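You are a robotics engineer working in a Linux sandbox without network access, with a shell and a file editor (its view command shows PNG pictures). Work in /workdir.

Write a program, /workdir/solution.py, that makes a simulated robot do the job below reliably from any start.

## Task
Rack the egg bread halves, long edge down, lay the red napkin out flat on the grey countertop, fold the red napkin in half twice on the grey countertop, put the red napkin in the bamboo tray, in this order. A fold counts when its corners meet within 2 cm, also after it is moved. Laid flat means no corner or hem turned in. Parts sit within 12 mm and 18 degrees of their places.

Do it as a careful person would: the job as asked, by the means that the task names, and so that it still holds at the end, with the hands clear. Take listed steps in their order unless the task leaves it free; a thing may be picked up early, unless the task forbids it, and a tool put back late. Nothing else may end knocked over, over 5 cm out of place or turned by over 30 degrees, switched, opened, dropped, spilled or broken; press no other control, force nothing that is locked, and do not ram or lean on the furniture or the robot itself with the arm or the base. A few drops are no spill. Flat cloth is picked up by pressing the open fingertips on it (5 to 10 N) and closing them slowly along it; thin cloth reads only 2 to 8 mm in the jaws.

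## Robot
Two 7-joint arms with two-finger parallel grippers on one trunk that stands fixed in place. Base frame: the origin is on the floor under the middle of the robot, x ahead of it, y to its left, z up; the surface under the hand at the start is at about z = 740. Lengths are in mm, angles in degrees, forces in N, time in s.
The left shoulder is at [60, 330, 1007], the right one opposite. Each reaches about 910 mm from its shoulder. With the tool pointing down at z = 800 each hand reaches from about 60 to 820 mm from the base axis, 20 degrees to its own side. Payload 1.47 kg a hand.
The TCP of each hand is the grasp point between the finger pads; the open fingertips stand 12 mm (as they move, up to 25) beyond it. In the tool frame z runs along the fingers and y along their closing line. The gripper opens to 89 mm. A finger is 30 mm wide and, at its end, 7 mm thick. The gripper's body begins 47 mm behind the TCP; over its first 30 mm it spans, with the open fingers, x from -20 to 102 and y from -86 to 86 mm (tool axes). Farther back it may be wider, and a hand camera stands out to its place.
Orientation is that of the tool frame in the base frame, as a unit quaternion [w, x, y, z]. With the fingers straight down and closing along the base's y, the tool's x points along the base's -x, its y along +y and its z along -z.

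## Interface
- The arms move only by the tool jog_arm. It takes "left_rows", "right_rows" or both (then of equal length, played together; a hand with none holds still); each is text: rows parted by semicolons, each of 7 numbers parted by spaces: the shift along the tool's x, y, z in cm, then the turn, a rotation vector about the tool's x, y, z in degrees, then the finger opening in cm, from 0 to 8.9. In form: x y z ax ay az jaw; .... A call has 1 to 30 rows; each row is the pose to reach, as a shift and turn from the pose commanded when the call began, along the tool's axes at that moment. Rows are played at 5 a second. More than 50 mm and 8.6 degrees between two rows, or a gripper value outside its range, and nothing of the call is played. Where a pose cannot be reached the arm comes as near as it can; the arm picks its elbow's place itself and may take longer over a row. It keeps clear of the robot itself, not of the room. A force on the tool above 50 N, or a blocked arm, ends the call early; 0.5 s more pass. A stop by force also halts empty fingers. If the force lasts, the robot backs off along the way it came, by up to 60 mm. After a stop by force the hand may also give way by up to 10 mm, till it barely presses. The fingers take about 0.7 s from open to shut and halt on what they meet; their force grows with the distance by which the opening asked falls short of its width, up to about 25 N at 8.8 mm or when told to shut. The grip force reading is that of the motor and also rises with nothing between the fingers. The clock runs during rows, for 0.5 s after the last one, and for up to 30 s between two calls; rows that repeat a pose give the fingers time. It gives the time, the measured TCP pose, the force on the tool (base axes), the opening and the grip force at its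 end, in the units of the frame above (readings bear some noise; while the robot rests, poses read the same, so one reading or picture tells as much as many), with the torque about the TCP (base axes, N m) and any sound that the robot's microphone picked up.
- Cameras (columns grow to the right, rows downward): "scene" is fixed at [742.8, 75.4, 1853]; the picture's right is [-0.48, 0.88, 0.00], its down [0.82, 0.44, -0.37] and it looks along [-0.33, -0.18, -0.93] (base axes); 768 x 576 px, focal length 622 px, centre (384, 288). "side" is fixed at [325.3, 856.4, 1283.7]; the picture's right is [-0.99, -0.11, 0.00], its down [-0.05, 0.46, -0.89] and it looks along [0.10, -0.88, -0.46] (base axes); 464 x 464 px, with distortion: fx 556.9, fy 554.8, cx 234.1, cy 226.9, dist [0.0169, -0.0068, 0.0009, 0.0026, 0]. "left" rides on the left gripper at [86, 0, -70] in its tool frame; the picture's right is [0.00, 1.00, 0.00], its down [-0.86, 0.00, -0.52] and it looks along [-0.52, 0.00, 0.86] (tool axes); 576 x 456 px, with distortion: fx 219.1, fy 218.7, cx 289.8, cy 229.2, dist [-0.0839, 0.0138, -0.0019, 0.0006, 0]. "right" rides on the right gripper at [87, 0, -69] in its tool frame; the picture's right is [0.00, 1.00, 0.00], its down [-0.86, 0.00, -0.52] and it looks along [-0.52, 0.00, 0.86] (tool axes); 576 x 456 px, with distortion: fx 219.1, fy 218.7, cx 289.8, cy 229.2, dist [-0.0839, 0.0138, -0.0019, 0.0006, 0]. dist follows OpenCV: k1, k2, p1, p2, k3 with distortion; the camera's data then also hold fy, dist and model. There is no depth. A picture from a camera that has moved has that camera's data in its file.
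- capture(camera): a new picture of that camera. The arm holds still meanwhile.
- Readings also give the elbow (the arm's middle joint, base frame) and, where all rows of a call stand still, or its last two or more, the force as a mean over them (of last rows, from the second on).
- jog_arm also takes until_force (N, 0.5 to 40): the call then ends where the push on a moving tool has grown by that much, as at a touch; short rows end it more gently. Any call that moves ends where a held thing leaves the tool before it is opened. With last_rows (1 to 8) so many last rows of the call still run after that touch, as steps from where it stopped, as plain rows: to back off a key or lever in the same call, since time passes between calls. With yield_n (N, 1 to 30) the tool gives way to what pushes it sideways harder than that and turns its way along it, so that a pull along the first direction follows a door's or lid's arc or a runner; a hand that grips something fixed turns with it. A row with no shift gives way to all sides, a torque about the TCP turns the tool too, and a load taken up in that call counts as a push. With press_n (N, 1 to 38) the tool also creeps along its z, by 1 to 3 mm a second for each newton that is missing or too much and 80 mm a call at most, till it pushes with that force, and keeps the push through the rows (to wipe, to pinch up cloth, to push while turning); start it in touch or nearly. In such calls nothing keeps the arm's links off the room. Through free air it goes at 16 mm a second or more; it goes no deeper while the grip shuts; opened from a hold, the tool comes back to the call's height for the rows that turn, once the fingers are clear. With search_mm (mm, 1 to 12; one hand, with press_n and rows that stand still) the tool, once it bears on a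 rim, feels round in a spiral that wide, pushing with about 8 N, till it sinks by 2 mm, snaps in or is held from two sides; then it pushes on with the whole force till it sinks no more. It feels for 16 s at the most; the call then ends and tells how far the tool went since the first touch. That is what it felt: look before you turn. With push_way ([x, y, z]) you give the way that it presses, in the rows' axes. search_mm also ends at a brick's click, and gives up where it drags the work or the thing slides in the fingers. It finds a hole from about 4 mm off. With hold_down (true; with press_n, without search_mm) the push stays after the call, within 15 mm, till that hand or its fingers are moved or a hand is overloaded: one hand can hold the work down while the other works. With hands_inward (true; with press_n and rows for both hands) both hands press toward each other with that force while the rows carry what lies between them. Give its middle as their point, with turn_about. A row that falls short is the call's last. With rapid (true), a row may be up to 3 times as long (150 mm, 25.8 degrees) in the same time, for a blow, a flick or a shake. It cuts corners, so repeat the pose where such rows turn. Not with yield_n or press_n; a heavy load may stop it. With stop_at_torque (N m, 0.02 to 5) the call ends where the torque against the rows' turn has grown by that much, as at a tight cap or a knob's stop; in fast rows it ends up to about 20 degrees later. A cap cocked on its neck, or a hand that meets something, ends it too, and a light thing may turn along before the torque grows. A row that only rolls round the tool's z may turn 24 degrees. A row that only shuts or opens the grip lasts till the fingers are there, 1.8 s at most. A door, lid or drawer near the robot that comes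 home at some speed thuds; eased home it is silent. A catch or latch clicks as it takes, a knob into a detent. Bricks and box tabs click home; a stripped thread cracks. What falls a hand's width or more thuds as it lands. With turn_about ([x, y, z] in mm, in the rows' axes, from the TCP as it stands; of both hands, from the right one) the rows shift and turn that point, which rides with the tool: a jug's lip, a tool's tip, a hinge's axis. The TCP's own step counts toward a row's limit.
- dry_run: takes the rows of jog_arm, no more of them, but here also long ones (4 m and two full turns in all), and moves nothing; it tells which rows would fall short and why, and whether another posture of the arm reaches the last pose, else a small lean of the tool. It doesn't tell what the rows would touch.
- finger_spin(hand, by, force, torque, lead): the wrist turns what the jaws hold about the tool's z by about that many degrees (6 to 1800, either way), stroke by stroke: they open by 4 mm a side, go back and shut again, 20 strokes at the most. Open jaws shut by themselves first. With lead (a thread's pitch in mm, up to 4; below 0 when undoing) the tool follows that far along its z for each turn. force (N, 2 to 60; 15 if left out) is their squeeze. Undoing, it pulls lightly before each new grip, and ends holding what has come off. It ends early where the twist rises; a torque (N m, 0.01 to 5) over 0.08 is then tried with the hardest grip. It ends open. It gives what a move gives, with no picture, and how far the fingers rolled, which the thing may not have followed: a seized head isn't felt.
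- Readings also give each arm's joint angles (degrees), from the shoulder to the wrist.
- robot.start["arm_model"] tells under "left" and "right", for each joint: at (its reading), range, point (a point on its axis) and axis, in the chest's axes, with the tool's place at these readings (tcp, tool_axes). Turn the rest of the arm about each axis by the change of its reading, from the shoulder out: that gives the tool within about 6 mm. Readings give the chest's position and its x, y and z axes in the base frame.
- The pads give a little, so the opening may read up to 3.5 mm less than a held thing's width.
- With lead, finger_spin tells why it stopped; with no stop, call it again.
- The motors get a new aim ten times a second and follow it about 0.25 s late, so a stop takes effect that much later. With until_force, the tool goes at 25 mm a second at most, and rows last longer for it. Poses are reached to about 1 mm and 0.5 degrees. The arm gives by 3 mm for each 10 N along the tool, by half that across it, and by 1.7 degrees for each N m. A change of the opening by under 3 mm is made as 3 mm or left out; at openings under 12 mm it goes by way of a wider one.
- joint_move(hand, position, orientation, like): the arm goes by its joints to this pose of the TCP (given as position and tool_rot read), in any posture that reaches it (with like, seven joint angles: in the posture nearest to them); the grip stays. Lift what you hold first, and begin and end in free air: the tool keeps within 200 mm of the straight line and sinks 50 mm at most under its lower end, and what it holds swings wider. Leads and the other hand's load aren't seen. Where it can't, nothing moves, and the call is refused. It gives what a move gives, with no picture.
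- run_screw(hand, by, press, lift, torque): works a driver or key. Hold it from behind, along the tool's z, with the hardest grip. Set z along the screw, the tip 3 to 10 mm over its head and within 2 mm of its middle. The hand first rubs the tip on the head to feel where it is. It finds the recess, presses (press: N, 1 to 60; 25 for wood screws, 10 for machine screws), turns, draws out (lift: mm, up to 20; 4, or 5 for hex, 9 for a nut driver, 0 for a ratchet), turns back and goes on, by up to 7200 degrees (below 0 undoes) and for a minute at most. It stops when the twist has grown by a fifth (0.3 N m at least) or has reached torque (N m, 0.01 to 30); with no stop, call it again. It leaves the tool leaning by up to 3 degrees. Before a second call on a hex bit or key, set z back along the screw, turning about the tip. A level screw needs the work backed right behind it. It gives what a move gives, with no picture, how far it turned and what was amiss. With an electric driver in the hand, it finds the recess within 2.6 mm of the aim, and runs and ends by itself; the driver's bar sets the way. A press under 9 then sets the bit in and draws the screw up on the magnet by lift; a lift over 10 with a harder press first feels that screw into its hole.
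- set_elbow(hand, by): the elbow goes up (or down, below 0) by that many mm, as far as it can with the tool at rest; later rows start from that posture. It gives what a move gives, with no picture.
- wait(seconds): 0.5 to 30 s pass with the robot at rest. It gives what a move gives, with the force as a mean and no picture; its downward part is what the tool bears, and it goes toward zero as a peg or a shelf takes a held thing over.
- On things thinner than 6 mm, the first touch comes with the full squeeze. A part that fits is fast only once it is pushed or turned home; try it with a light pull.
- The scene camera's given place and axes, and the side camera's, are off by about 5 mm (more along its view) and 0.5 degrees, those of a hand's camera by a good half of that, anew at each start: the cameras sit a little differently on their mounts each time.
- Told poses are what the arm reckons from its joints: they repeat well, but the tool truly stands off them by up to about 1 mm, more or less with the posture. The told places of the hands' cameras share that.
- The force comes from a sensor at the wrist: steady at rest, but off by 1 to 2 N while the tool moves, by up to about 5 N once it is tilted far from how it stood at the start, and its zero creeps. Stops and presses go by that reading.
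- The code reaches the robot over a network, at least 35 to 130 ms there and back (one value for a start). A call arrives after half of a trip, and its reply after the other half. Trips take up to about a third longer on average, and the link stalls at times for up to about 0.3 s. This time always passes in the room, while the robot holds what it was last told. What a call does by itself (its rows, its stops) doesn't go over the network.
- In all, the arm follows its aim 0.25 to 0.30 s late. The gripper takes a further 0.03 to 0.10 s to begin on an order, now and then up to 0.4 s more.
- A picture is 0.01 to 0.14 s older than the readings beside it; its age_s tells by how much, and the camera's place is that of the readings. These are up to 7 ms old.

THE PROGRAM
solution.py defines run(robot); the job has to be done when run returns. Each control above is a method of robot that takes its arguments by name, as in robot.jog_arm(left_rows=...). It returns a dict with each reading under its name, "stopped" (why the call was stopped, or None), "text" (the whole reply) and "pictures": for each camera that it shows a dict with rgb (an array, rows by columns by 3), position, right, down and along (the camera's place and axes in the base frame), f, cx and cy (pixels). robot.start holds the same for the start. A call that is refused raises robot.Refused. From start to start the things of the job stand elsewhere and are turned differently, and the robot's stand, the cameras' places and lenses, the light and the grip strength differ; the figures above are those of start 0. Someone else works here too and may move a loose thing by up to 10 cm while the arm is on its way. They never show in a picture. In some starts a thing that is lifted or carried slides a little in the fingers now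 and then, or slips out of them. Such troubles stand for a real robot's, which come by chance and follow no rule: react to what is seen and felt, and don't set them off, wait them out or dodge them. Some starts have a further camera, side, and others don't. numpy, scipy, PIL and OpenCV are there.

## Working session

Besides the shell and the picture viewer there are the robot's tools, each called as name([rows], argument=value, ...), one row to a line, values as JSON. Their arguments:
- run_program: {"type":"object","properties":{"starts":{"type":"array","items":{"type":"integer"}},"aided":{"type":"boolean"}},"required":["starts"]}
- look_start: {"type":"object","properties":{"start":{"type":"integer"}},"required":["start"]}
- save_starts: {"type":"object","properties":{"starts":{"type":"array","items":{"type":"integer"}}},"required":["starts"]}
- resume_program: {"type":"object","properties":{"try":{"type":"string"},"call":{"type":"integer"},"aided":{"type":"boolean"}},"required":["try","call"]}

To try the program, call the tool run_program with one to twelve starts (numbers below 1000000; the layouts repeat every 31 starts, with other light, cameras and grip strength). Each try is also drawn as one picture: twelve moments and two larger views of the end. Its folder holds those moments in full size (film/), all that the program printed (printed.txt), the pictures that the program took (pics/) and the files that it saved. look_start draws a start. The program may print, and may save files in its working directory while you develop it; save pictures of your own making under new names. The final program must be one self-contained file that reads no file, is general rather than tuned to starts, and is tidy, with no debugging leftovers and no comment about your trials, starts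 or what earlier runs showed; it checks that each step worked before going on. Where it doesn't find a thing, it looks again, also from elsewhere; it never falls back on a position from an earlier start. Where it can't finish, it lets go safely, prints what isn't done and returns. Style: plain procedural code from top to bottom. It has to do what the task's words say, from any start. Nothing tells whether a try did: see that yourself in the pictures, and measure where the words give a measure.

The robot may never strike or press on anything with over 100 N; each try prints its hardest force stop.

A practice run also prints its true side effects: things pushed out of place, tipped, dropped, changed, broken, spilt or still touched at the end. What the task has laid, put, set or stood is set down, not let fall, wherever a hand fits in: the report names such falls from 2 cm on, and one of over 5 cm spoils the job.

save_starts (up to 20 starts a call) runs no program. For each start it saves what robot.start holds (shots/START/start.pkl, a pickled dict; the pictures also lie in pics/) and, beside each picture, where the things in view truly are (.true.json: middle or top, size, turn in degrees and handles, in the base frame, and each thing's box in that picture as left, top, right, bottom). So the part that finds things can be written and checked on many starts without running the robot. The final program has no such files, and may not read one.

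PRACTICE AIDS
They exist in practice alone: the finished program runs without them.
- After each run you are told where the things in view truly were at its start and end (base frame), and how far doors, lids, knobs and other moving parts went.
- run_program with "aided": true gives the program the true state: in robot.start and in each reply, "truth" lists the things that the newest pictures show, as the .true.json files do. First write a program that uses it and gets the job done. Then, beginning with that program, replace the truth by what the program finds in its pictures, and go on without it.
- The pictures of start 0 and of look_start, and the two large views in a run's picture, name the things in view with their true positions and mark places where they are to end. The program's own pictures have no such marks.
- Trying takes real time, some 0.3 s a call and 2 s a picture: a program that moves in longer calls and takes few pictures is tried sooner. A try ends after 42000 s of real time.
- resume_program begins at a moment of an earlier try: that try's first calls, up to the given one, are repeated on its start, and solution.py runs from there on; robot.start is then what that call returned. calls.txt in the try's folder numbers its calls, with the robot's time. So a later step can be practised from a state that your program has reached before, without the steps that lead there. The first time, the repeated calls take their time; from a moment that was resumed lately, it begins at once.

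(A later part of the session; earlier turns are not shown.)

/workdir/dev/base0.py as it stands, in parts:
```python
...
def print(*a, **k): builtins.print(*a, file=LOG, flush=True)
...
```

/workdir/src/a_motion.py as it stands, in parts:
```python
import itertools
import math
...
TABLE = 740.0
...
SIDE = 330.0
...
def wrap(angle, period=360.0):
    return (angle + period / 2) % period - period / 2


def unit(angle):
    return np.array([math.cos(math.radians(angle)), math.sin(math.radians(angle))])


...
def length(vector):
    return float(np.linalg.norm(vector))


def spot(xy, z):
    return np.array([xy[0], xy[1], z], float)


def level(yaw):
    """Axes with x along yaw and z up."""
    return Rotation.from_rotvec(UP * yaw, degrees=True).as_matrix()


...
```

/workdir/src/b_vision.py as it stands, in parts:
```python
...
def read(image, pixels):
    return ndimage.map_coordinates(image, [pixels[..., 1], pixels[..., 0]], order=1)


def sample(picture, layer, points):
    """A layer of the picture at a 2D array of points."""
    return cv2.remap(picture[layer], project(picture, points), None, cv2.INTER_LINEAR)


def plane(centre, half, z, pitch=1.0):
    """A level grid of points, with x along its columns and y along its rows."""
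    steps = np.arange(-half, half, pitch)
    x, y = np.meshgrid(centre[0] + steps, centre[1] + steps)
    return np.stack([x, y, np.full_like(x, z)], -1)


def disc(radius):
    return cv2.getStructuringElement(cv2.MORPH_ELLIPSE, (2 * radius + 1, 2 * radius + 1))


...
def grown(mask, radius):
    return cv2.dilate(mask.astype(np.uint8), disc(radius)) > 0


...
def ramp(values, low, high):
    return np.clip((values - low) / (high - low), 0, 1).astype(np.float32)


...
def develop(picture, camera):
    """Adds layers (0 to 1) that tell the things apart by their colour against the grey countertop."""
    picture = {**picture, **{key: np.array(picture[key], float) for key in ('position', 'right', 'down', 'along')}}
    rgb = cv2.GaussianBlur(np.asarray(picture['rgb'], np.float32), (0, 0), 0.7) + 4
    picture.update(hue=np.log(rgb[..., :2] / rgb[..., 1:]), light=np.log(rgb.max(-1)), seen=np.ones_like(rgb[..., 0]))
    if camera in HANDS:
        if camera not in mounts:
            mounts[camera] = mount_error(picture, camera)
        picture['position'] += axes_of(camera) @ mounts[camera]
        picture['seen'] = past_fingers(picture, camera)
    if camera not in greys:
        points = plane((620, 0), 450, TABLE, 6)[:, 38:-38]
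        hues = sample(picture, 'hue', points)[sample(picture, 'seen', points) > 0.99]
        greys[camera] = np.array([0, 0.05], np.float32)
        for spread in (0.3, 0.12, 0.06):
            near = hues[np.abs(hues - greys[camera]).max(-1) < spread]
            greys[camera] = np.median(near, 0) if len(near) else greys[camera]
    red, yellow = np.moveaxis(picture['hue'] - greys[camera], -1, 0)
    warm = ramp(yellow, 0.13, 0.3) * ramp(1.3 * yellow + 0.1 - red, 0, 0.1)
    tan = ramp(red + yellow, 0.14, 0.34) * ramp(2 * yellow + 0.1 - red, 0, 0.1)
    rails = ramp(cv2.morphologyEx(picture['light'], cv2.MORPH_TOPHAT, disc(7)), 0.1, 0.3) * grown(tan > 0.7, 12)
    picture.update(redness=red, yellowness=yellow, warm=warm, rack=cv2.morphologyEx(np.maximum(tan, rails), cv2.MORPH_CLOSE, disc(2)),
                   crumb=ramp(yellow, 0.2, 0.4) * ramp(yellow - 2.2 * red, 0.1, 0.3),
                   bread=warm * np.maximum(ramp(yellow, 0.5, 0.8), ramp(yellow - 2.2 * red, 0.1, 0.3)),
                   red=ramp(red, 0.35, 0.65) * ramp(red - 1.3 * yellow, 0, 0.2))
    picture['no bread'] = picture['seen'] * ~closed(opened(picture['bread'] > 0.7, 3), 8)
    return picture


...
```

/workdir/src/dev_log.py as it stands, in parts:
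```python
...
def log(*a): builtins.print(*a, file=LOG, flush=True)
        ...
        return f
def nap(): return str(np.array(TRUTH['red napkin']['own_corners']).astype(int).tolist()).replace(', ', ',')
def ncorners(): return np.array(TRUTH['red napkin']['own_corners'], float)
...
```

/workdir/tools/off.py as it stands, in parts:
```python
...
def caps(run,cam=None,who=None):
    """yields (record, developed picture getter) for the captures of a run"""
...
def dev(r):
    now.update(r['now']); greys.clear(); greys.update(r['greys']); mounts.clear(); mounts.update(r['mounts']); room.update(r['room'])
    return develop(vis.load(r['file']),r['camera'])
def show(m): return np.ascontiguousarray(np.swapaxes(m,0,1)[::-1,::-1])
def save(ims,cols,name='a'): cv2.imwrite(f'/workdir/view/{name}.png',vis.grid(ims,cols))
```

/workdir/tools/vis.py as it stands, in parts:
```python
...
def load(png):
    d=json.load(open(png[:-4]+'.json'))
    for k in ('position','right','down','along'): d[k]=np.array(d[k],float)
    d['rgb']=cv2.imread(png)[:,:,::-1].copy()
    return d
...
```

run_program(starts=[1,2,3,4,5,7,10,14,16,20,23,25], aided=true)

```text
start 1: the program ran to its end; ended at 16 s after 4 calls; force stops 0; side effects: none; picture: runs/027_start1/film.png
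truly, at the start (base frame, mm): toast rack middle [621.0, -436.0, 761.0], turned 73.0 degrees; egg bread half middle [324.0, -228.0, 748.0], turned 98.0 degrees; egg bread half middle [421.0, -214.0, 748.0], turned -92.0 degrees; egg bread half middle [563.0, -163.0, 748.0], turned -90.0 degrees; egg bread half middle [652.0, -291.0, 748.0], turned -59.0 degrees; red napkin middle [562.0, 29.0, 755.0], its own corners [[536.0, -14.0, 741.0], [471.0, -16.0, 756.0], [493.0, 132.0, 741.0], [649.0, 20.0, 741.0]], 32% lying open; grey countertop top [598.0, 203.0, 740.0], turned 90.0 degrees; napkin tray top [400.0, -410.0, 745.0], turned -90.0 degrees; bamboo tray middle [400.0, -410.0, 755.0], turned -90.0 degrees
truly, at the end (base frame, mm): toast rack middle [621.0, -436.0, 761.0], turned 73.0 degrees; egg bread half middle [324.0, -228.0, 748.0], turned 98.0 degrees; egg bread half middle [421.0, -214.0, 748.0], turned -92.0 degrees; egg bread half middle [563.0, -163.0, 748.0], turned -90.0 degrees; egg bread half middle [652.0, -291.0, 748.0], turned -59.0 degrees; red napkin middle [562.0, 29.0, 755.0], its own corners [[536.0, -14.0, 741.0], [471.0, -16.0, 756.0], [493.0, 132.0, 741.0], [649.0, 20.0, 741.0]], 32% lying open; grey countertop top [598.0, 203.0, 740.0], turned 90.0 degrees; napkin tray top [400.0, -410.0, 745.0], turned -90.0 degrees; bamboo tray middle [400.0, -410.0, 755.0], turned -90.0 degrees
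[[562.0, 109.0, 930.0], [562.0, -51.0, 930.0]]

start 2: the program ran to its end; ended at 11 s after 4 calls; force stops 0; side effects: none; picture: runs/027_start2/film.png
truly, at the start (base frame, mm): toast rack middle [723.0, -414.0, 761.0], turned 27.0 degrees; egg bread half middle [360.0, -208.0, 748.0], turned 59.0 degrees; egg bread half middle [456.0, -247.0, 748.0], turned 84.0 degrees; egg bread half middle [708.0, -230.0, 748.0], turned -76.0 degrees; egg bread half middle [554.0, -209.0, 748.0], turned 19.0 degrees; red napkin middle [571.0, -47.0, 754.0], its own corners [[523.0, -76.0, 740.0], [475.0, -7.0, 741.0], [631.0, 27.0, 747.0], [643.0, -168.0, 741.0]], 36% lying open; grey countertop top [648.0, 153.0, 740.0], turned 90.0 degrees; napkin tray top [496.0, -434.0, 745.0], turned -86.0 degrees; bamboo tray middle [496.0, -434.0, 755.0], turned -86.0 degrees
truly, at the end (base frame, mm): toast rack middle [723.0, -414.0, 761.0], turned 27.0 degrees; egg bread half middle [360.0, -208.0, 748.0], turned 59.0 degrees; egg bread half middle [456.0, -247.0, 748.0], turned 84.0 degrees; egg bread half middle [708.0, -230.0, 748.0], turned -76.0 degrees; egg bread half middle [554.0, -209.0, 748.0], turned 19.0 degrees; red napkin middle [571.0, -47.0, 754.0], its own corners [[523.0, -76.0, 740.0], [475.0, -7.0, 741.0], [631.0, 27.0, 747.0], [643.0, -168.0, 741.0]], 36% lying open; grey countertop top [648.0, 153.0, 740.0], turned 90.0 degrees; napkin tray top [496.0, -434.0, 745.0], turned -86.0 degrees; bamboo tray middle [496.0, -434.0, 755.0], turned -86.0 degrees
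[[571.0, 33.0, 929.0], [571.0, -127.0, 930.0]]

start 3: the program ran to its end; ended at 15 s after 4 calls; force stops 0; side effects: none; picture: runs/027_start3/film.png
truly, at the start (base frame, mm): toast rack middle [643.0, -430.0, 761.0], turned 127.0 degrees; egg bread half middle [313.0, -189.0, 748.0], turned -99.0 degrees; egg bread half middle [408.0, -180.0, 748.0], turned -85.0 degrees; egg bread half middle [528.0, -209.0, 748.0], turned -68.0 degrees; egg bread half middle [773.0, -177.0, 748.0], turned -26.0 degrees; red napkin middle [534.0, -13.0, 755.0], its own corners [[507.0, -57.0, 741.0], [440.0, -12.0, 755.0], [468.0, 53.0, 741.0], [662.0, -64.0, 741.0]], 30% lying open; grey countertop top [598.0, 203.0, 740.0], turned 90.0 degrees; napkin tray top [420.0, -406.0, 745.0], turned -88.0 degrees; bamboo tray middle [420.0, -406.0, 755.0], turned -88.0 degrees
truly, at the end (base frame, mm): toast rack middle [643.0, -430.0, 761.0], turned 127.0 degrees; egg bread half middle [313.0, -189.0, 748.0], turned -99.0 degrees; egg bread half middle [408.0, -180.0, 748.0], turned -85.0 degrees; egg bread half middle [528.0, -209.0, 748.0], turned -68.0 degrees; egg bread half middle [773.0, -177.0, 748.0], turned -26.0 degrees; red napkin middle [534.0, -13.0, 755.0], its own corners [[507.0, -57.0, 741.0], [440.0, -12.0, 755.0], [468.0, 53.0, 741.0], [662.0, -64.0, 741.0]], 30% lying open; grey countertop top [598.0, 203.0, 740.0], turned 90.0 degrees; napkin tray top [420.0, -406.0, 745.0], turned -88.0 degrees; bamboo tray middle [420.0, -406.0, 755.0], turned -88.0 degrees
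[[534.0, 67.0, 930.0], [534.0, -94.0, 930.0]]

start 4: the program ran to its end; ended at 15 s after 4 calls; force stops 0; side effects: none; picture: runs/027_start4/film.png
truly, at the start (base frame, mm): toast rack middle [690.0, -427.0, 761.0], turned -7.0 degrees; egg bread half middle [413.0, -158.0, 748.0], turned 2.0 degrees; egg bread half middle [326.0, -59.0, 748.0], turned 105.0 degrees; egg bread half middle [700.0, -228.0, 748.0], turned 6.0 degrees; egg bread half middle [559.0, -235.0, 748.0], turned 115.0 degrees; red napkin middle [524.0, 42.0, 755.0], its own corners [[500.0, -5.0, 741.0], [424.0, 37.0, 741.0], [461.0, 136.0, 741.0], [643.0, 17.0, 741.0]], 33% lying open; grey countertop top [598.0, 203.0, 740.0], turned 90.0 degrees; napkin tray top [438.0, -414.0, 745.0], turned -89.0 degrees; bamboo tray middle [438.0, -414.0, 755.0], turned -89.0 degrees
truly, at the end (base frame, mm): toast rack middle [690.0, -427.0, 761.0], turned -7.0 degrees; egg bread half middle [413.0, -158.0, 748.0], turned 2.0 degrees; egg bread half middle [326.0, -59.0, 748.0], turned 105.0 degrees; egg bread half middle [700.0, -228.0, 748.0], turned 6.0 degrees; egg bread half middle [559.0, -235.0, 748.0], turned 115.0 degrees; red napkin middle [524.0, 42.0, 755.0], its own corners [[500.0, -5.0, 741.0], [424.0, 37.0, 741.0], [461.0, 136.0, 741.0], [643.0, 17.0, 741.0]], 33% lying open; grey countertop top [598.0, 203.0, 740.0], turned 90.0 degrees; napkin tray top [438.0, -414.0, 745.0], turned -89.0 degrees; bamboo tray middle [438.0, -414.0, 755.0], turned -89.0 degrees
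[[524.0, 123.0, 930.0], [524.0, -38.0, 930.0]]

start 5: the program ran to its end; ended at 11 s after 4 calls; force stops 0; side effects: none; picture: runs/027_start5/film.png
truly, at the start (base frame, mm): toast rack middle [616.0, -468.0, 761.0], turned 153.0 degrees; egg bread half middle [291.0, -273.0, 748.0], turned -6.0 degrees; egg bread half middle [304.0, -159.0, 748.0], turned -178.0 degrees; egg bread half middle [506.0, -291.0, 748.0], turned -176.0 degrees; egg bread half middle [687.0, -311.0, 748.0], turned 112.0 degrees; red napkin middle [478.0, -71.0, 757.0], its own corners [[436.0, -106.0, 741.0], [381.0, -45.0, 750.0], [435.0, 17.0, 741.0], [585.0, -148.0, 741.0]], 32% lying open; grey countertop top [548.0, 153.0, 740.0], turned 90.0 degrees; napkin tray top [369.0, -458.0, 745.0], turned -91.0 degrees; bamboo tray middle [369.0, -458.0, 755.0], turned -91.0 degrees
truly, at the end (base frame, mm): toast rack middle [616.0, -468.0, 761.0], turned 153.0 degrees; egg bread half middle [291.0, -273.0, 748.0], turned -6.0 degrees; egg bread half middle [304.0, -159.0, 748.0], turned -178.0 degrees; egg bread half middle [506.0, -291.0, 748.0], turned -176.0 degrees; egg bread half middle [687.0, -311.0, 748.0], turned 112.0 degrees; red napkin middle [478.0, -71.0, 757.0], its own corners [[436.0, -106.0, 741.0], [381.0, -45.0, 750.0], [435.0, 17.0, 741.0], [585.0, -148.0, 741.0]], 32% lying open; grey countertop top [548.0, 153.0, 740.0], turned 90.0 degrees; napkin tray top [369.0, -458.0, 745.0], turned -91.0 degrees; bamboo tray middle [369.0, -458.0, 755.0], turned -91.0 degrees
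[[478.0, 9.0, 930.0], [478.0, -151.0, 930.0]]

start 7: the program ran to its end; ended at 12 s after 4 calls; force stops 0; side effects: none; picture: runs/027_start7/film.png
truly, at the start (base frame, mm): toast rack middle [823.0, -426.0, 761.0], turned 41.0 degrees; egg bread half middle [359.0, -239.0, 748.0], turned -83.0 degrees; egg bread half middle [472.0, -265.0, 748.0], turned -86.0 degrees; egg bread half middle [754.0, -176.0, 748.0], turned 57.0 degrees; egg bread half middle [576.0, -264.0, 748.0], turned -101.0 degrees; red napkin middle [531.0, -44.0, 757.0], its own corners [[488.0, -86.0, 741.0], [437.0, 0.0, 755.0], [553.0, 21.0, 741.0], [614.0, -151.0, 741.0]], 33% lying open; grey countertop top [648.0, 153.0, 740.0], turned 90.0 degrees; napkin tray top [458.0, -453.0, 745.0], turned -90.0 degrees; bamboo tray middle [458.0, -453.0, 755.0], turned -90.0 degrees
truly, at the end (base frame, mm): toast rack middle [823.0, -426.0, 761.0], turned 41.0 degrees; egg bread half middle [359.0, -239.0, 748.0], turned -83.0 degrees; egg bread half middle [472.0, -265.0, 748.0], turned -86.0 degrees; egg bread half middle [754.0, -176.0, 748.0], turned 57.0 degrees; egg bread half middle [576.0, -264.0, 748.0], turned -101.0 degrees; red napkin middle [531.0, -44.0, 757.0], its own corners [[488.0, -86.0, 741.0], [437.0, 0.0, 755.0], [553.0, 21.0, 741.0], [614.0, -151.0, 741.0]], 33% lying open; grey countertop top [648.0, 153.0, 740.0], turned 90.0 degrees; napkin tray top [458.0, -453.0, 745.0], turned -90.0 degrees; bamboo tray middle [458.0, -453.0, 755.0], turned -90.0 degrees
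[[531.0, 36.0, 930.0], [531.0, -124.0, 930.0]]

start 10: the program ran to its end; ended at 11 s after 4 calls; force stops 0; side effects: none; picture: runs/027_start10/film.png
truly, at the start (base frame, mm): toast rack middle [804.0, -589.0, 761.0], turned 140.0 degrees; egg bread half middle [385.0, -418.0, 748.0], turned 98.0 degrees; egg bread half middle [464.0, -395.0, 748.0], turned -88.0 degrees; egg bread half middle [544.0, -447.0, 748.0], turned -75.0 degrees; egg bread half middle [775.0, -396.0, 748.0], turned 89.0 degrees; red napkin middle [585.0, -252.0, 754.0], its own corners [[555.0, -289.0, 741.0], [491.0, -232.0, 744.0], [554.0, -147.0, 741.0], [716.0, -321.0, 741.0]], 36% lying open; grey countertop top [648.0, -47.0, 740.0], turned 90.0 degrees; napkin tray top [450.0, -660.0, 745.0], turned -90.0 degrees; bamboo tray middle [450.0, -660.0, 755.0], turned -90.0 degrees
truly, at the end (base frame, mm): toast rack middle [804.0, -589.0, 761.0], turned 140.0 degrees; egg bread half middle [385.0, -418.0, 748.0], turned 98.0 degrees; egg bread half middle [464.0, -395.0, 748.0], turned -88.0 degrees; egg bread half middle [544.0, -447.0, 748.0], turned -75.0 degrees; egg bread half middle [775.0, -396.0, 748.0], turned 89.0 degrees; red napkin middle [585.0, -252.0, 754.0], its own corners [[555.0, -289.0, 741.0], [491.0, -232.0, 744.0], [554.0, -147.0, 741.0], [716.0, -321.0, 741.0]], 36% lying open; grey countertop top [648.0, -47.0, 740.0], turned 90.0 degrees; napkin tray top [450.0, -660.0, 745.0], turned -90.0 degrees; bamboo tray middle [450.0, -660.0, 755.0], turned -90.0 degrees
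[[585.0, -172.0, 930.0], [585.0, -332.0, 930.0]]

start 14: the program ran to its end; ended at 11 s after 4 calls; force stops 0; side effects: none; picture: runs/027_start14/film.png
truly, at the start (base frame, mm): toast rack middle [720.0, -510.0, 761.0], turned 109.0 degrees; egg bread half middle [408.0, -196.0, 748.0], turned -106.0 degrees; egg bread half middle [471.0, -319.0, 748.0], turned -91.0 degrees; egg bread half middle [556.0, -340.0, 748.0], turned -64.0 degrees; egg bread half middle [776.0, -282.0, 748.0], turned -122.0 degrees; red napkin middle [622.0, -168.0, 760.0], its own corners [[588.0, -197.0, 740.0], [532.0, -127.0, 745.0], [662.0, -79.0, 774.0], [733.0, -246.0, 749.0]], 24% lying open; grey countertop top [648.0, 53.0, 740.0], turned 90.0 degrees; napkin tray top [466.0, -557.0, 745.0], turned -95.0 degrees; bamboo tray middle [466.0, -557.0, 755.0], turned -95.0 degrees
truly, at the end (base frame, mm): toast rack middle [720.0, -510.0, 761.0], turned 109.0 degrees; egg bread half middle [408.0, -196.0, 748.0], turned -106.0 degrees; egg bread half middle [471.0, -319.0, 748.0], turned -91.0 degrees; egg bread half middle [556.0, -340.0, 748.0], turned -64.0 degrees; egg bread half middle [776.0, -282.0, 748.0], turned -122.0 degrees; red napkin middle [622.0, -168.0, 760.0], its own corners [[588.0, -197.0, 740.0], [532.0, -127.0, 745.0], [662.0, -79.0, 774.0], [733.0, -246.0, 749.0]], 24% lying open; grey countertop top [648.0, 53.0, 740.0], turned 90.0 degrees; napkin tray top [466.0, -557.0, 745.0], turned -95.0 degrees; bamboo tray middle [466.0, -557.0, 755.0], turned -95.0 degrees
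[[622.0, -88.0, 930.0], [622.0, -248.0, 930.0]]

start 16: the program ran to its end; ended at 12 s after 4 calls; force stops 0; side effects: none; picture: runs/027_start16/film.png
truly, at the start (base frame, mm): toast rack middle [684.0, -419.0, 761.0], turned -52.0 degrees; egg bread half middle [257.0, -259.0, 748.0], turned -157.0 degrees; egg bread half middle [353.0, -220.0, 748.0], turned -92.0 degrees; egg bread half middle [436.0, -233.0, 748.0], turned -83.0 degrees; egg bread half middle [647.0, -223.0, 748.0], turned 65.0 degrees; red napkin middle [443.0, 1.0, 761.0], its own corners [[414.0, -40.0, 741.0], [382.0, 42.0, 789.0], [391.0, 67.0, 751.0], [532.0, -49.0, 741.0]], 24% lying open; grey countertop top [548.0, 153.0, 740.0], turned 90.0 degrees; napkin tray top [340.0, -452.0, 745.0], turned -84.0 degrees; bamboo tray middle [340.0, -452.0, 755.0], turned -84.0 degrees
truly, at the end (base frame, mm): toast rack middle [684.0, -419.0, 761.0], turned -52.0 degrees; egg bread half middle [257.0, -259.0, 748.0], turned -157.0 degrees; egg bread half middle [353.0, -220.0, 748.0], turned -92.0 degrees; egg bread half middle [436.0, -233.0, 748.0], turned -83.0 degrees; egg bread half middle [647.0, -223.0, 748.0], turned 65.0 degrees; red napkin middle [443.0, 1.0, 761.0], its own corners [[414.0, -40.0, 741.0], [382.0, 42.0, 789.0], [391.0, 67.0, 751.0], [532.0, -49.0, 741.0]], 24% lying open; grey countertop top [548.0, 153.0, 740.0], turned 90.0 degrees; napkin tray top [340.0, -452.0, 745.0], turned -84.0 degrees; bamboo tray middle [340.0, -452.0, 755.0], turned -84.0 degrees
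[[443.0, 81.0, 930.0], [443.0, -79.0, 930.0]]

start 20: the program ran to its end; ended at 12 s after 4 calls; force stops 0; side effects: none; picture: runs/027_start20/film.png
truly, at the start (base frame, mm): toast rack middle [785.0, -358.0, 761.0], turned 85.0 degrees; egg bread half middle [404.0, -177.0, 748.0], turned 154.0 degrees; egg bread half middle [662.0, -407.0, 748.0], turned -94.0 degrees; egg bread half middle [720.0, -227.0, 748.0], turned -69.0 degrees; egg bread half middle [583.0, -195.0, 748.0], turned 95.0 degrees; red napkin middle [584.0, 16.0, 758.0], its own corners [[530.0, -11.0, 741.0], [502.0, 70.0, 743.0], [597.0, 100.0, 757.0], [670.0, -79.0, 741.0]], 24% lying open; grey countertop top [698.0, 203.0, 740.0], turned 90.0 degrees; napkin tray top [500.0, -410.0, 745.0], turned -90.0 degrees; bamboo tray middle [500.0, -410.0, 755.0], turned -90.0 degrees
truly, at the end (base frame, mm): toast rack middle [785.0, -358.0, 761.0], turned 85.0 degrees; egg bread half middle [404.0, -177.0, 748.0], turned 154.0 degrees; egg bread half middle [662.0, -407.0, 748.0], turned -94.0 degrees; egg bread half middle [720.0, -227.0, 748.0], turned -69.0 degrees; egg bread half middle [583.0, -195.0, 748.0], turned 95.0 degrees; red napkin middle [584.0, 16.0, 758.0], its own corners [[530.0, -11.0, 741.0], [502.0, 70.0, 743.0], [597.0, 100.0, 757.0], [670.0, -79.0, 741.0]], 24% lying open; grey countertop top [698.0, 203.0, 740.0], turned 90.0 degrees; napkin tray top [500.0, -410.0, 745.0], turned -90.0 degrees; bamboo tray middle [500.0, -410.0, 755.0], turned -90.0 degrees
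[[584.0, 96.0, 930.0], [584.0, -64.0, 930.0]]

start 23: the program ran to its end; ended at 15 s after 4 calls; force stops 0; side effects: none; picture: runs/027_start23/film.png
truly, at the start (base frame, mm): toast rack middle [661.0, -321.0, 761.0], turned 133.0 degrees; egg bread half middle [320.0, -57.0, 748.0], turned 119.0 degrees; egg bread half middle [827.0, -33.0, 748.0], turned -53.0 degrees; egg bread half middle [484.0, -130.0, 748.0], turned -107.0 degrees; egg bread half middle [705.0, -37.0, 748.0], turned -172.0 degrees; red napkin middle [534.0, 72.0, 761.0], its own corners [[485.0, 69.0, 740.0], [449.0, 135.0, 741.0], [553.0, 143.0, 742.0], [559.0, -54.0, 741.0]], 27% lying open; grey countertop top [598.0, 253.0, 740.0], turned 90.0 degrees; napkin tray top [424.0, -347.0, 745.0], turned -95.0 degrees; bamboo tray middle [424.0, -347.0, 755.0], turned -95.0 degrees
truly, at the end (base frame, mm): toast rack middle [661.0, -321.0, 761.0], turned 133.0 degrees; egg bread half middle [320.0, -57.0, 748.0], turned 119.0 degrees; egg bread half middle [827.0, -33.0, 748.0], turned -53.0 degrees; egg bread half middle [484.0, -130.0, 748.0], turned -107.0 degrees; egg bread half middle [705.0, -37.0, 748.0], turned -172.0 degrees; red napkin middle [534.0, 72.0, 761.0], its own corners [[485.0, 69.0, 740.0], [449.0, 135.0, 741.0], [553.0, 143.0, 742.0], [559.0, -54.0, 741.0]], 27% lying open; grey countertop top [598.0, 253.0, 740.0], turned 90.0 degrees; napkin tray top [424.0, -347.0, 745.0], turned -95.0 degrees; bamboo tray middle [424.0, -347.0, 755.0], turned -95.0 degrees
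[[534.0, 152.0, 930.0], [534.0, -8.0, 930.0]]

start 25: the program ran to its end; ended at 10 s after 4 calls; force stops 0; side effects: none; picture: runs/027_start25/film.png
truly, at the start (base frame, mm): toast rack middle [585.0, -844.0, 761.0], turned 97.0 degrees; egg bread half middle [271.0, -542.0, 748.0], turned -81.0 degrees; egg bread half middle [351.0, -627.0, 748.0], turned -88.0 degrees; egg bread half middle [762.0, -501.0, 748.0], turned -46.0 degrees; egg bread half middle [536.0, -639.0, 748.0], turned 30.0 degrees; red napkin middle [470.0, -406.0, 757.0], its own corners [[414.0, -424.0, 741.0], [382.0, -362.0, 757.0], [480.0, -279.0, 741.0], [555.0, -511.0, 741.0]], 34% lying open; grey countertop top [548.0, -248.0, 740.0], turned 90.0 degrees; napkin tray top [328.0, -866.0, 745.0], turned -91.0 degrees; bamboo tray middle [328.0, -866.0, 755.0], turned -91.0 degrees
truly, at the end (base frame, mm): toast rack middle [585.0, -844.0, 761.0], turned 97.0 degrees; egg bread half middle [271.0, -542.0, 748.0], turned -81.0 degrees; egg bread half middle [351.0, -627.0, 748.0], turned -88.0 degrees; egg bread half middle [762.0, -501.0, 748.0], turned -46.0 degrees; egg bread half middle [536.0, -639.0, 748.0], turned 30.0 degrees; red napkin middle [470.0, -406.0, 757.0], its own corners [[414.0, -424.0, 741.0], [382.0, -362.0, 757.0], [480.0, -279.0, 741.0], [555.0, -511.0, 741.0]], 34% lying open; grey countertop top [548.0, -248.0, 740.0], turned 90.0 degrees; napkin tray top [328.0, -866.0, 745.0], turned -91.0 degrees; bamboo tray middle [328.0, -866.0, 755.0], turned -91.0 degrees
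[[470.0, -326.0, 930.0], [470.0, -486.0, 930.0]]
```

```bash
cd /workdir; cat > /tmp/t.py <<'E'
exec(open('/workdir/tools/off.py').read())
ims=[]
for n in [1,2,3,4,5,7,10,14,16,20,23,25]:
    R=caps(f'027_start{n}')
    T=[t for t in R[0]['truth'] if t['name']=='red napkin'][0]; c=T['centre'][:2]
    P=plane(c,160,741,0.8); im=None
    for r in R:
        p=dev(r); a=sample(p,'rgb',P)
        if im is None: im=a
        else:
            m=P[...,1]<c[1]; im[m]=a[m]
    im=show(im)[:,:,::-1].copy()
    for k,q in enumerate(T['own_corners']):
        cv2.circle(im,(int((160-(q[1]-c[1]))/0.8),int((160-(q[0]-c[0]))/0.8)),4,(0,255,0),1)
    cv2.putText(im,str(n),(5,20),0,0.7,(255,255,0),2)
    ims.append(im)
save(ims,4)
E
python3 /tmp/t.py
```

```text
(no output)
```

View /workdir/view/a.png

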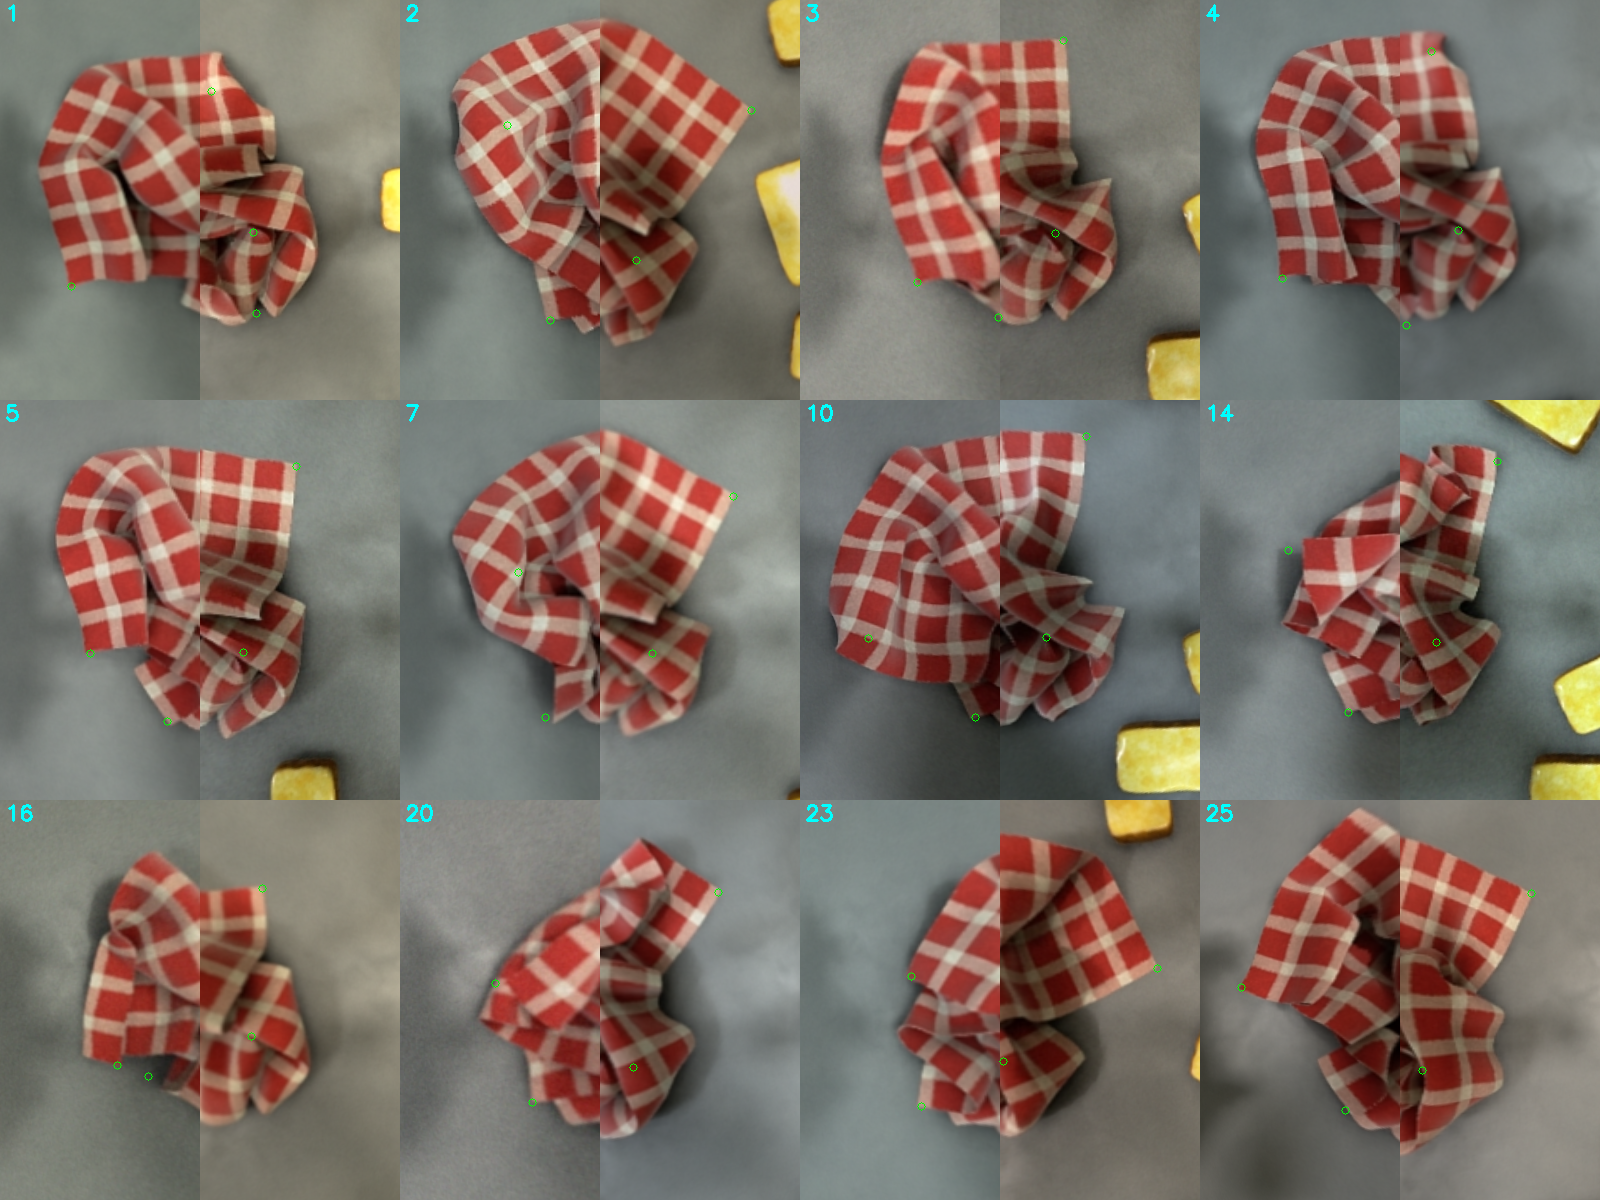

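```bash
cd /workdir; grep -m6 "cap" runs/023_start0/log.txt | cut -c1-160; ls runs/023_start0/pics | head -12; cat > /tmp/t.py <<'E'
exec(open('/workdir/tools/off.py').read())
ims=[]
for n in [0,31,62,93,124,155]:
    fs=[f for f in sorted(glob.glob(f'/workdir/runs/023_start{n}/pics/*.png')) if '/000_' not in f][:2]
    c=(530,105); P=plane(c,200,741,0.8); im=None
    for f in fs:
        p=vis.load(f); a=sample(p,'rgb',P)
        if im is None: im=a
        else:
            m=P[...,1]<c[1]; im[m]=a[m]
    ims.append(show(im)[:,:,::-1].copy())
save(ims,3)
E
python3 /tmp/t.py
```

```text
15 334s t=None cap cap camera=left nap [[367,-51,753],[379,277,741],[703,266,741],[693,-54,741]] 0.95
16 335s t=None cap cap camera=right nap [[367,-51,753],[379,277,741],[703,266,741],[693,-54,741]] 0.95
24 472s t=None cap cap camera=side nap [[634,-67,775],[645,262,769],[648,264,772],[649,-64,771]] 0.11
26 532s t=None cap cap camera=side nap [[559,-68,741],[558,264,741],[558,264,742],[560,-66,744]] 0.5
30 582s t=None cap cap camera=right nap [[560,-68,741],[558,264,741],[558,264,742],[560,-66,744]] 0.52
39 729s t=None cap cap camera=side nap [[525,-54,741],[530,239,741],[527,232,742],[523,-45,744]] 0.43
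000_left.json
000_left.png
000_right.json
000_right.png
000_scene.json
000_scene.png
000_side.json
000_side.png
020_left.json
020_left.png
021_right.json
021_right.png
```

View /workdir/view/a.png

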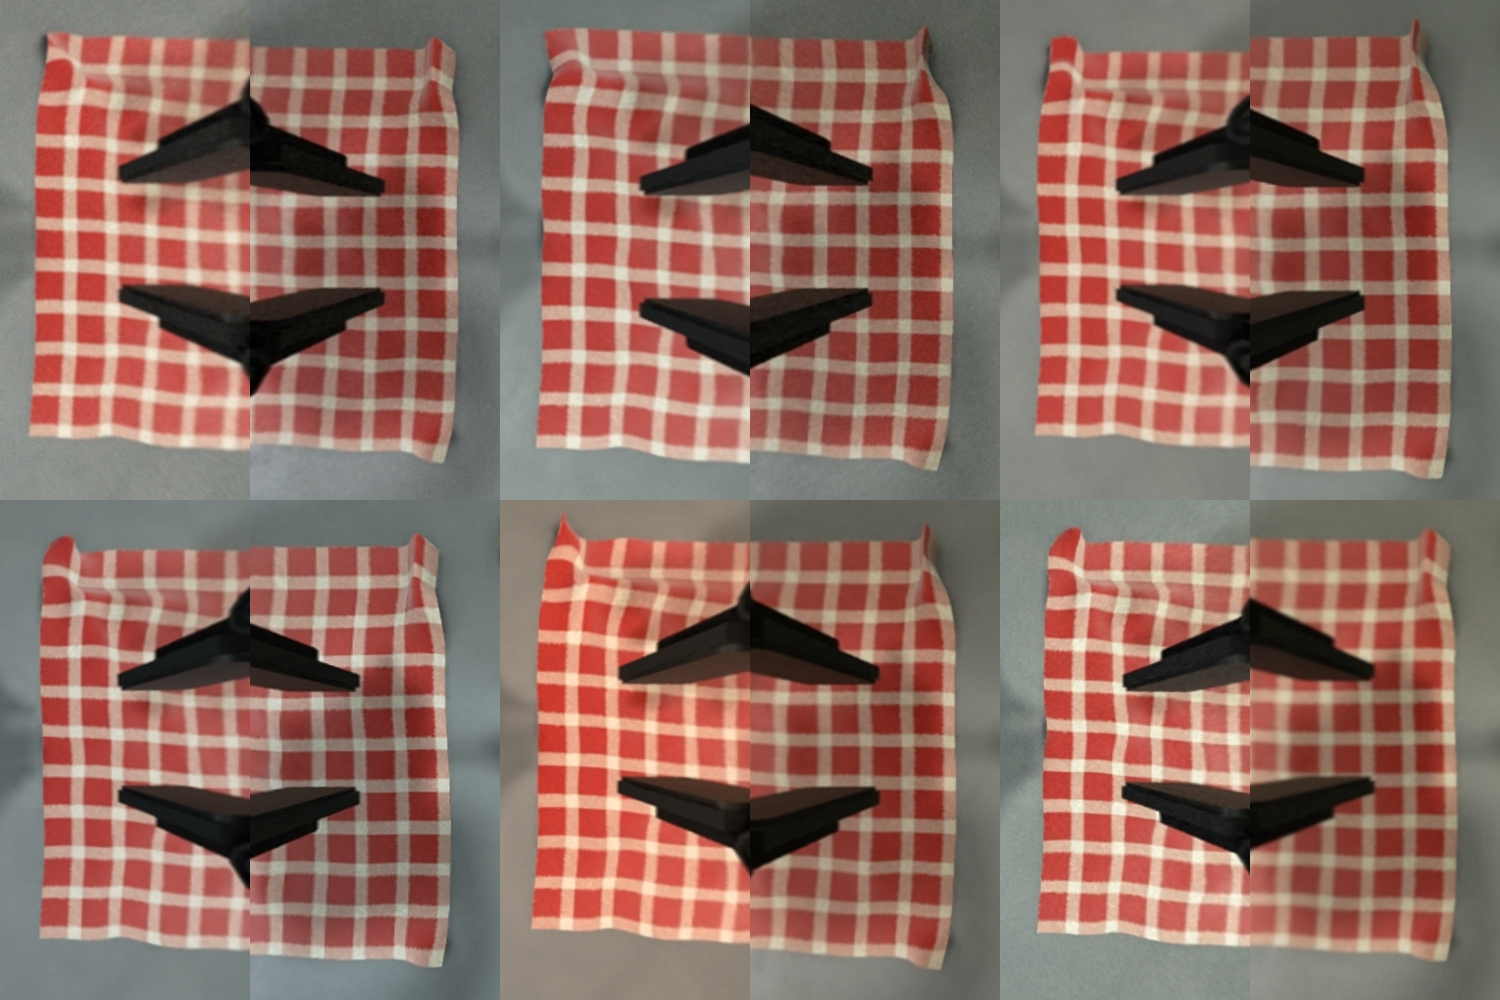

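```bash
cd /workdir; cat > /tmp/t.py <<'E'
exec(open('/workdir/tools/off.py').read())
np.set_printoptions(linewidth=250,precision=2,suppress=True)
ims=[]
for n in [2,5,7,23]:
    R=caps(f'027_start{n}','right'); r=R[0]
    T=[t for t in r['truth'] if t['name']=='red napkin'][0]; q=T['own_corners'][3]
    p=dev(r); P=plane(q,70,741,0.5)
    row=[show(sample(p,'rgb',P))[:,:,::-1].copy()]
    for L,lo,hi in (('redness',-0.1,1.3),('yellowness',-0.3,0.5),('light',3.8,5.6)):
        a=show(sample(p,L,P)); row.append(cv2.applyColorMap((ramp(a,lo,hi)*255).astype(np.uint8),cv2.COLORMAP_TURBO))
    ims+=row
    if n==5:
        for x in (-12,-28):
            line=np.array([[(q[0]+x,q[1]+s,741) for s in range(-12,48,2)]])
            for L in ('redness','yellowness','light'): print(x,L[:3],sample(p,L,line)[0])
save(ims,4)
E
python3 /tmp/t.py
```

```text
-12 red [-0.   -0.   -0.   -0.    0.    0.04  0.13  0.21  0.24  0.24  0.31  0.54  0.89  1.06  1.09  1.1   1.11  1.1   1.09  1.11  1.11  1.08  0.9   0.5   0.29  0.24  0.27  0.38  0.65  0.93]
-12 yel [0.02 0.01 0.   0.01 0.01 0.03 0.06 0.09 0.11 0.11 0.09 0.09 0.12 0.13 0.11 0.08 0.08 0.08 0.07 0.05 0.04 0.08 0.11 0.1  0.1  0.11 0.1  0.09 0.1  0.11]
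-12 lig [4.99 5.   4.99 4.99 4.98 4.96 5.09 5.32 5.36 5.38 5.4  5.33 5.24 5.24 5.25 5.26 5.25 5.25 5.26 5.26 5.25 5.22 5.21 5.34 5.41 5.38 5.38 5.36 5.26 5.21]
-28 red [-0.   -0.    0.    0.01 -0.   -0.    0.02  0.05  0.07  0.07  0.08  0.12  0.2   0.27  0.31  0.35  0.36  0.37  0.4   0.44  0.46  0.5   0.53  0.47  0.31  0.22  0.22  0.25  0.38  0.69]
-28 yel [ 0.01  0.01  0.   -0.    0.    0.01  0.03  0.04  0.05  0.05  0.05  0.06  0.07  0.09  0.09  0.08  0.08  0.09  0.1   0.09  0.09  0.09  0.1   0.1   0.09  0.08  0.09  0.09  0.1   0.12]
-28 lig [4.99 4.98 4.97 4.97 4.97 4.94 4.93 5.24 5.46 5.46 5.48 5.48 5.41 5.39 5.4  5.38 5.37 5.38 5.35 5.33 5.32 5.31 5.27 5.25 5.33 5.36 5.32 5.33 5.31 5.19]
```

View /workdir/view/a.png

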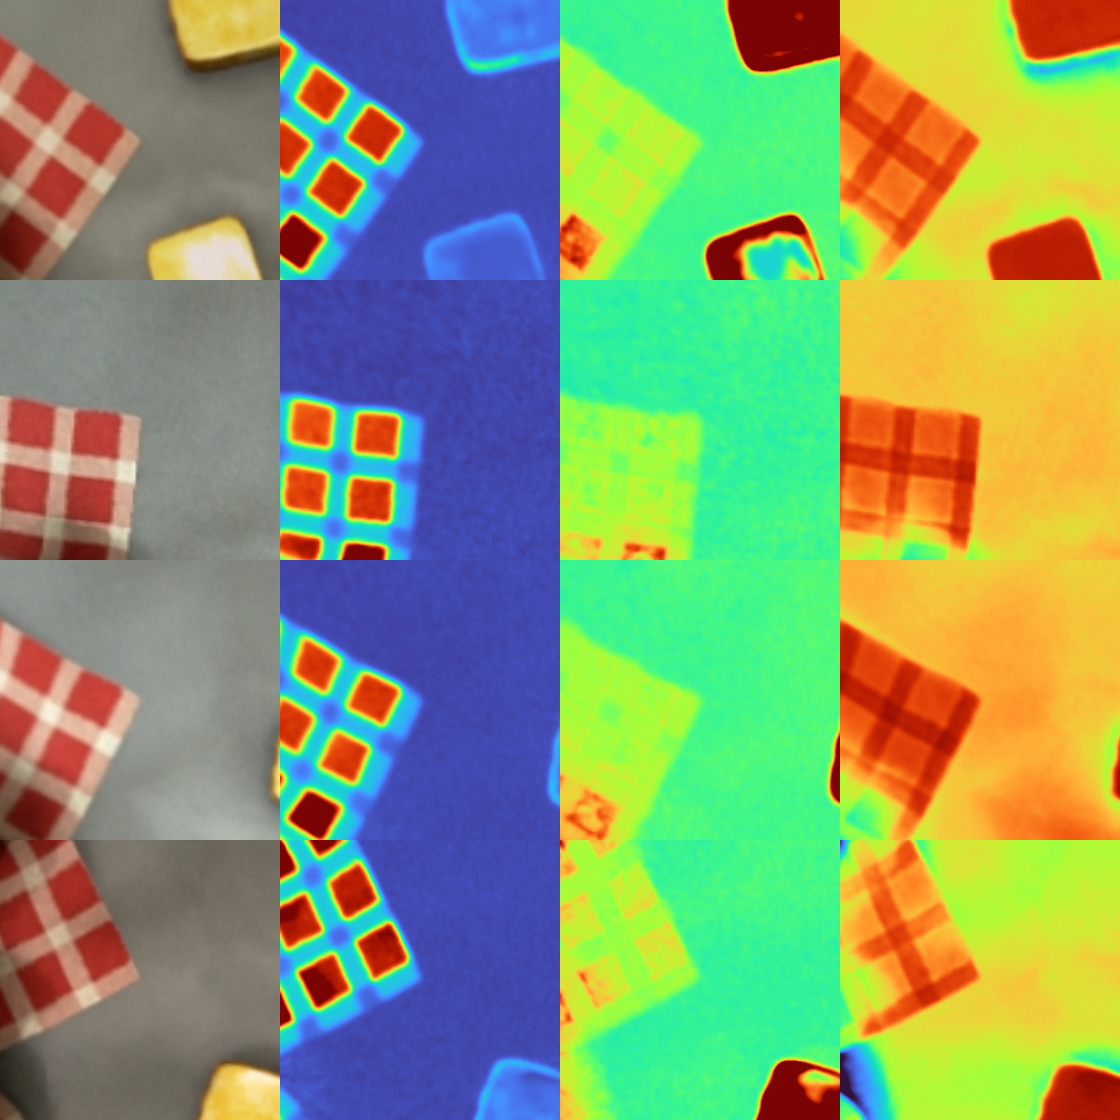

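```bash
cd /workdir; python3 - <<'E'
s=open('src/b_vision.py').read()
s=s.replace("""                   red=ramp(red, 0.35, 0.65) * ramp(red - 1.3 * yellow, 0, 0.2))""","""                   red=ramp(red, 0.35, 0.65) * ramp(red - 1.3 * yellow, 0, 0.2),
                   tone=np.log1p(10 * ramp(red + yellow / 2, 0, 1.2)) / math.log(11) * ramp(2 * red + 0.2 - yellow, 0, 0.1))""")
open('src/b_vision.py','w').write(s)
E
cat > src/e_eyes.py <<'E'


# ---------------------------------------------------------------- seeing the napkin
#
# The napkin is checked, with a pale stripe along two of its hems and red squares along the other two.
# A place on it is measured from the corner between the pale hems. A mark is such a place with the way in from it.

PERIOD, STRIPE = 33.0, 10.0
CORNERS = [(a, b) for a in (0, SIDE) for b in (0, SIDE)]
HEMS = [((SIDE + PERIOD + STRIPE) / 2, b) for b in (0, SIDE)]
Mark = collections.namedtuple('Mark', 'score xy yaw place')


def pattern(place, along, inward):
    """The napkin's tone, and whether there is napkin, at offsets from a place on its rim."""
    a, b = (start + (-offset if start == SIDE else offset) for start, offset in zip(place, (along, inward)))
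    pale = sum(ramp(np.abs(wrap(c - STRIPE / 2, PERIOD)), STRIPE / 2 + 2, STRIPE / 2 - 2) for c in (a, b))
    depth = np.minimum(np.minimum(a, SIDE - a), np.minimum(b, SIDE - b))
    return np.interp(pale, [0, 1, 2], [1, 0.55, 0.26]).astype(np.float32) * ramp(depth, -2, 2), depth


def marks(picture, centre, half, places, yaws=range(0, 360, 6), pitch=2.0, size=38, least=0.6):
    """Where these places of the napkin lie bare on the countertop, the best first."""
    grid, found = plane((0, 0), half + 60, 0, pitch), []
    for place in places:
        along, inward = np.meshgrid(np.arange(-12, size, pitch) - (place not in CORNERS) * (size // 4 * 2 - 6), np.arange(-12, size, pitch))
        tone, depth = pattern(place, along, inward)
        found.append((place, along[0, 0], tone, (depth > 1).astype(np.float32), (depth < -3).astype(np.float32)))
    stencils, found = found, []
    for yaw in yaws:
        points = spot(centre, TABLE + 2) + grid @ level(yaw).T
        image, hidden = sample(picture, 'tone', points), 1 - sample(picture, 'seen', points)
        for place, first, tone, inside, outside in stencils:
            def mean(values, weights):
                return cv2.matchTemplate(values, weights / weights.sum(), cv2.TM_CCORR)
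            wave = inside * (tone - tone[inside > 0].mean())
            spread = np.maximum(mean(image * image, inside) - mean(image, inside) ** 2, 0.006)
            likeness = cv2.matchTemplate(image, wave, cv2.TM_CCORR) / np.sqrt(spread * inside.sum() * (wave * wave).sum())
            rim = mean(image, inside * grown(outside, int(8 / pitch))) / tone[(inside > 0) & grown(outside, int(8 / pitch))].mean()
            score = likeness - 1.5 * np.maximum(mean(image, outside) - 0.06, 0) - np.maximum(0.75 - rim, 0) - 10 * mean(hidden, inside + outside)
            for row, column in np.argwhere((score > least) & (score == cv2.dilate(score, disc(3)))):
                xy = points[row, column, :2] - first * unit(yaw) + 12 * unit(yaw + 90)
                if np.abs(xy - centre).max() < half:
                    found.append(Mark(float(score[row, column]), xy, yaw, place))
    return apart(found)


def apart(found):
    """The marks that have no better one close by, the best first."""
    kept = []
    for mark in sorted(found, key=lambda mark: -mark.score):
        if all(length(mark.xy - other.xy) > 18 for other in kept):
            kept.append(mark)
    return kept
E
sed -i 's/^import itertools/import collections\nimport itertools/' src/a_motion.py
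cat >> tools/off.py <<'E'
def draw(ps,c,half,pitch,ms=(),T=None,label=''):
    P=plane(c,half,741,pitch); im=None
    for p in ps:
        a=sample(p,'rgb',P)
        if im is None: im=a
        else:
            m=(P[...,1]<c[1]); im[m]=a[m]
    im=show(im)[:,:,::-1].copy()
    px=lambda q:(int((half-(q[1]-c[1]))/pitch),int((half-(q[0]-c[0]))/pitch))
    if T is not None:
        for q in T: cv2.circle(im,px(q),4,(0,255,0),1)
    for m in ms:
        col=(255,255,0) if m.place in CORNERS else (0,255,255)
        cv2.line(im,px(m.xy),px(m.xy+20*unit(m.yaw)),col,1); cv2.line(im,px(m.xy),px(m.xy+20*unit(m.yaw+90)),col,1)
        cv2.putText(im,'%d%s'%(m.score*100,''.join('P' if v==0 else 'R' if v==SIDE else '' for v in m.place)),px(m.xy-14*unit(m.yaw+90)+(0,10)),0,0.4,col,1)
    cv2.putText(im,label,(5,16),0,0.5,(255,255,0),1)
    return im
def ntruth(r): 
    T=[t for t in r['truth'] if t['name']=='red napkin']; return T[0] if T else None
E
cat > /tmp/t.py <<'E'
exec(open('/workdir/tools/off.py').read())
import time
ims=[]
for n in [1,2,3,4,5,7,10,14,16,20,23,25]:
    R=caps(f'027_start{n}'); T=ntruth(R[0]); c=np.array(T['centre'][:2])
    ps=[dev(r) for r in R]; t=time.time()
    cs=apart(sum((marks(p,c,200,CORNERS,least=0.5) for p in ps),[])); hs=apart(sum((marks(p,c,200,HEMS,least=0.6) for p in ps),[]))
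    ims.append(draw(ps,c,160,0.8,cs+hs,T['own_corners'],str(n)))
print(time.time()-t)
save(ims,4)
E
python3 /tmp/t.py
```

```text
6.044513463973999
```

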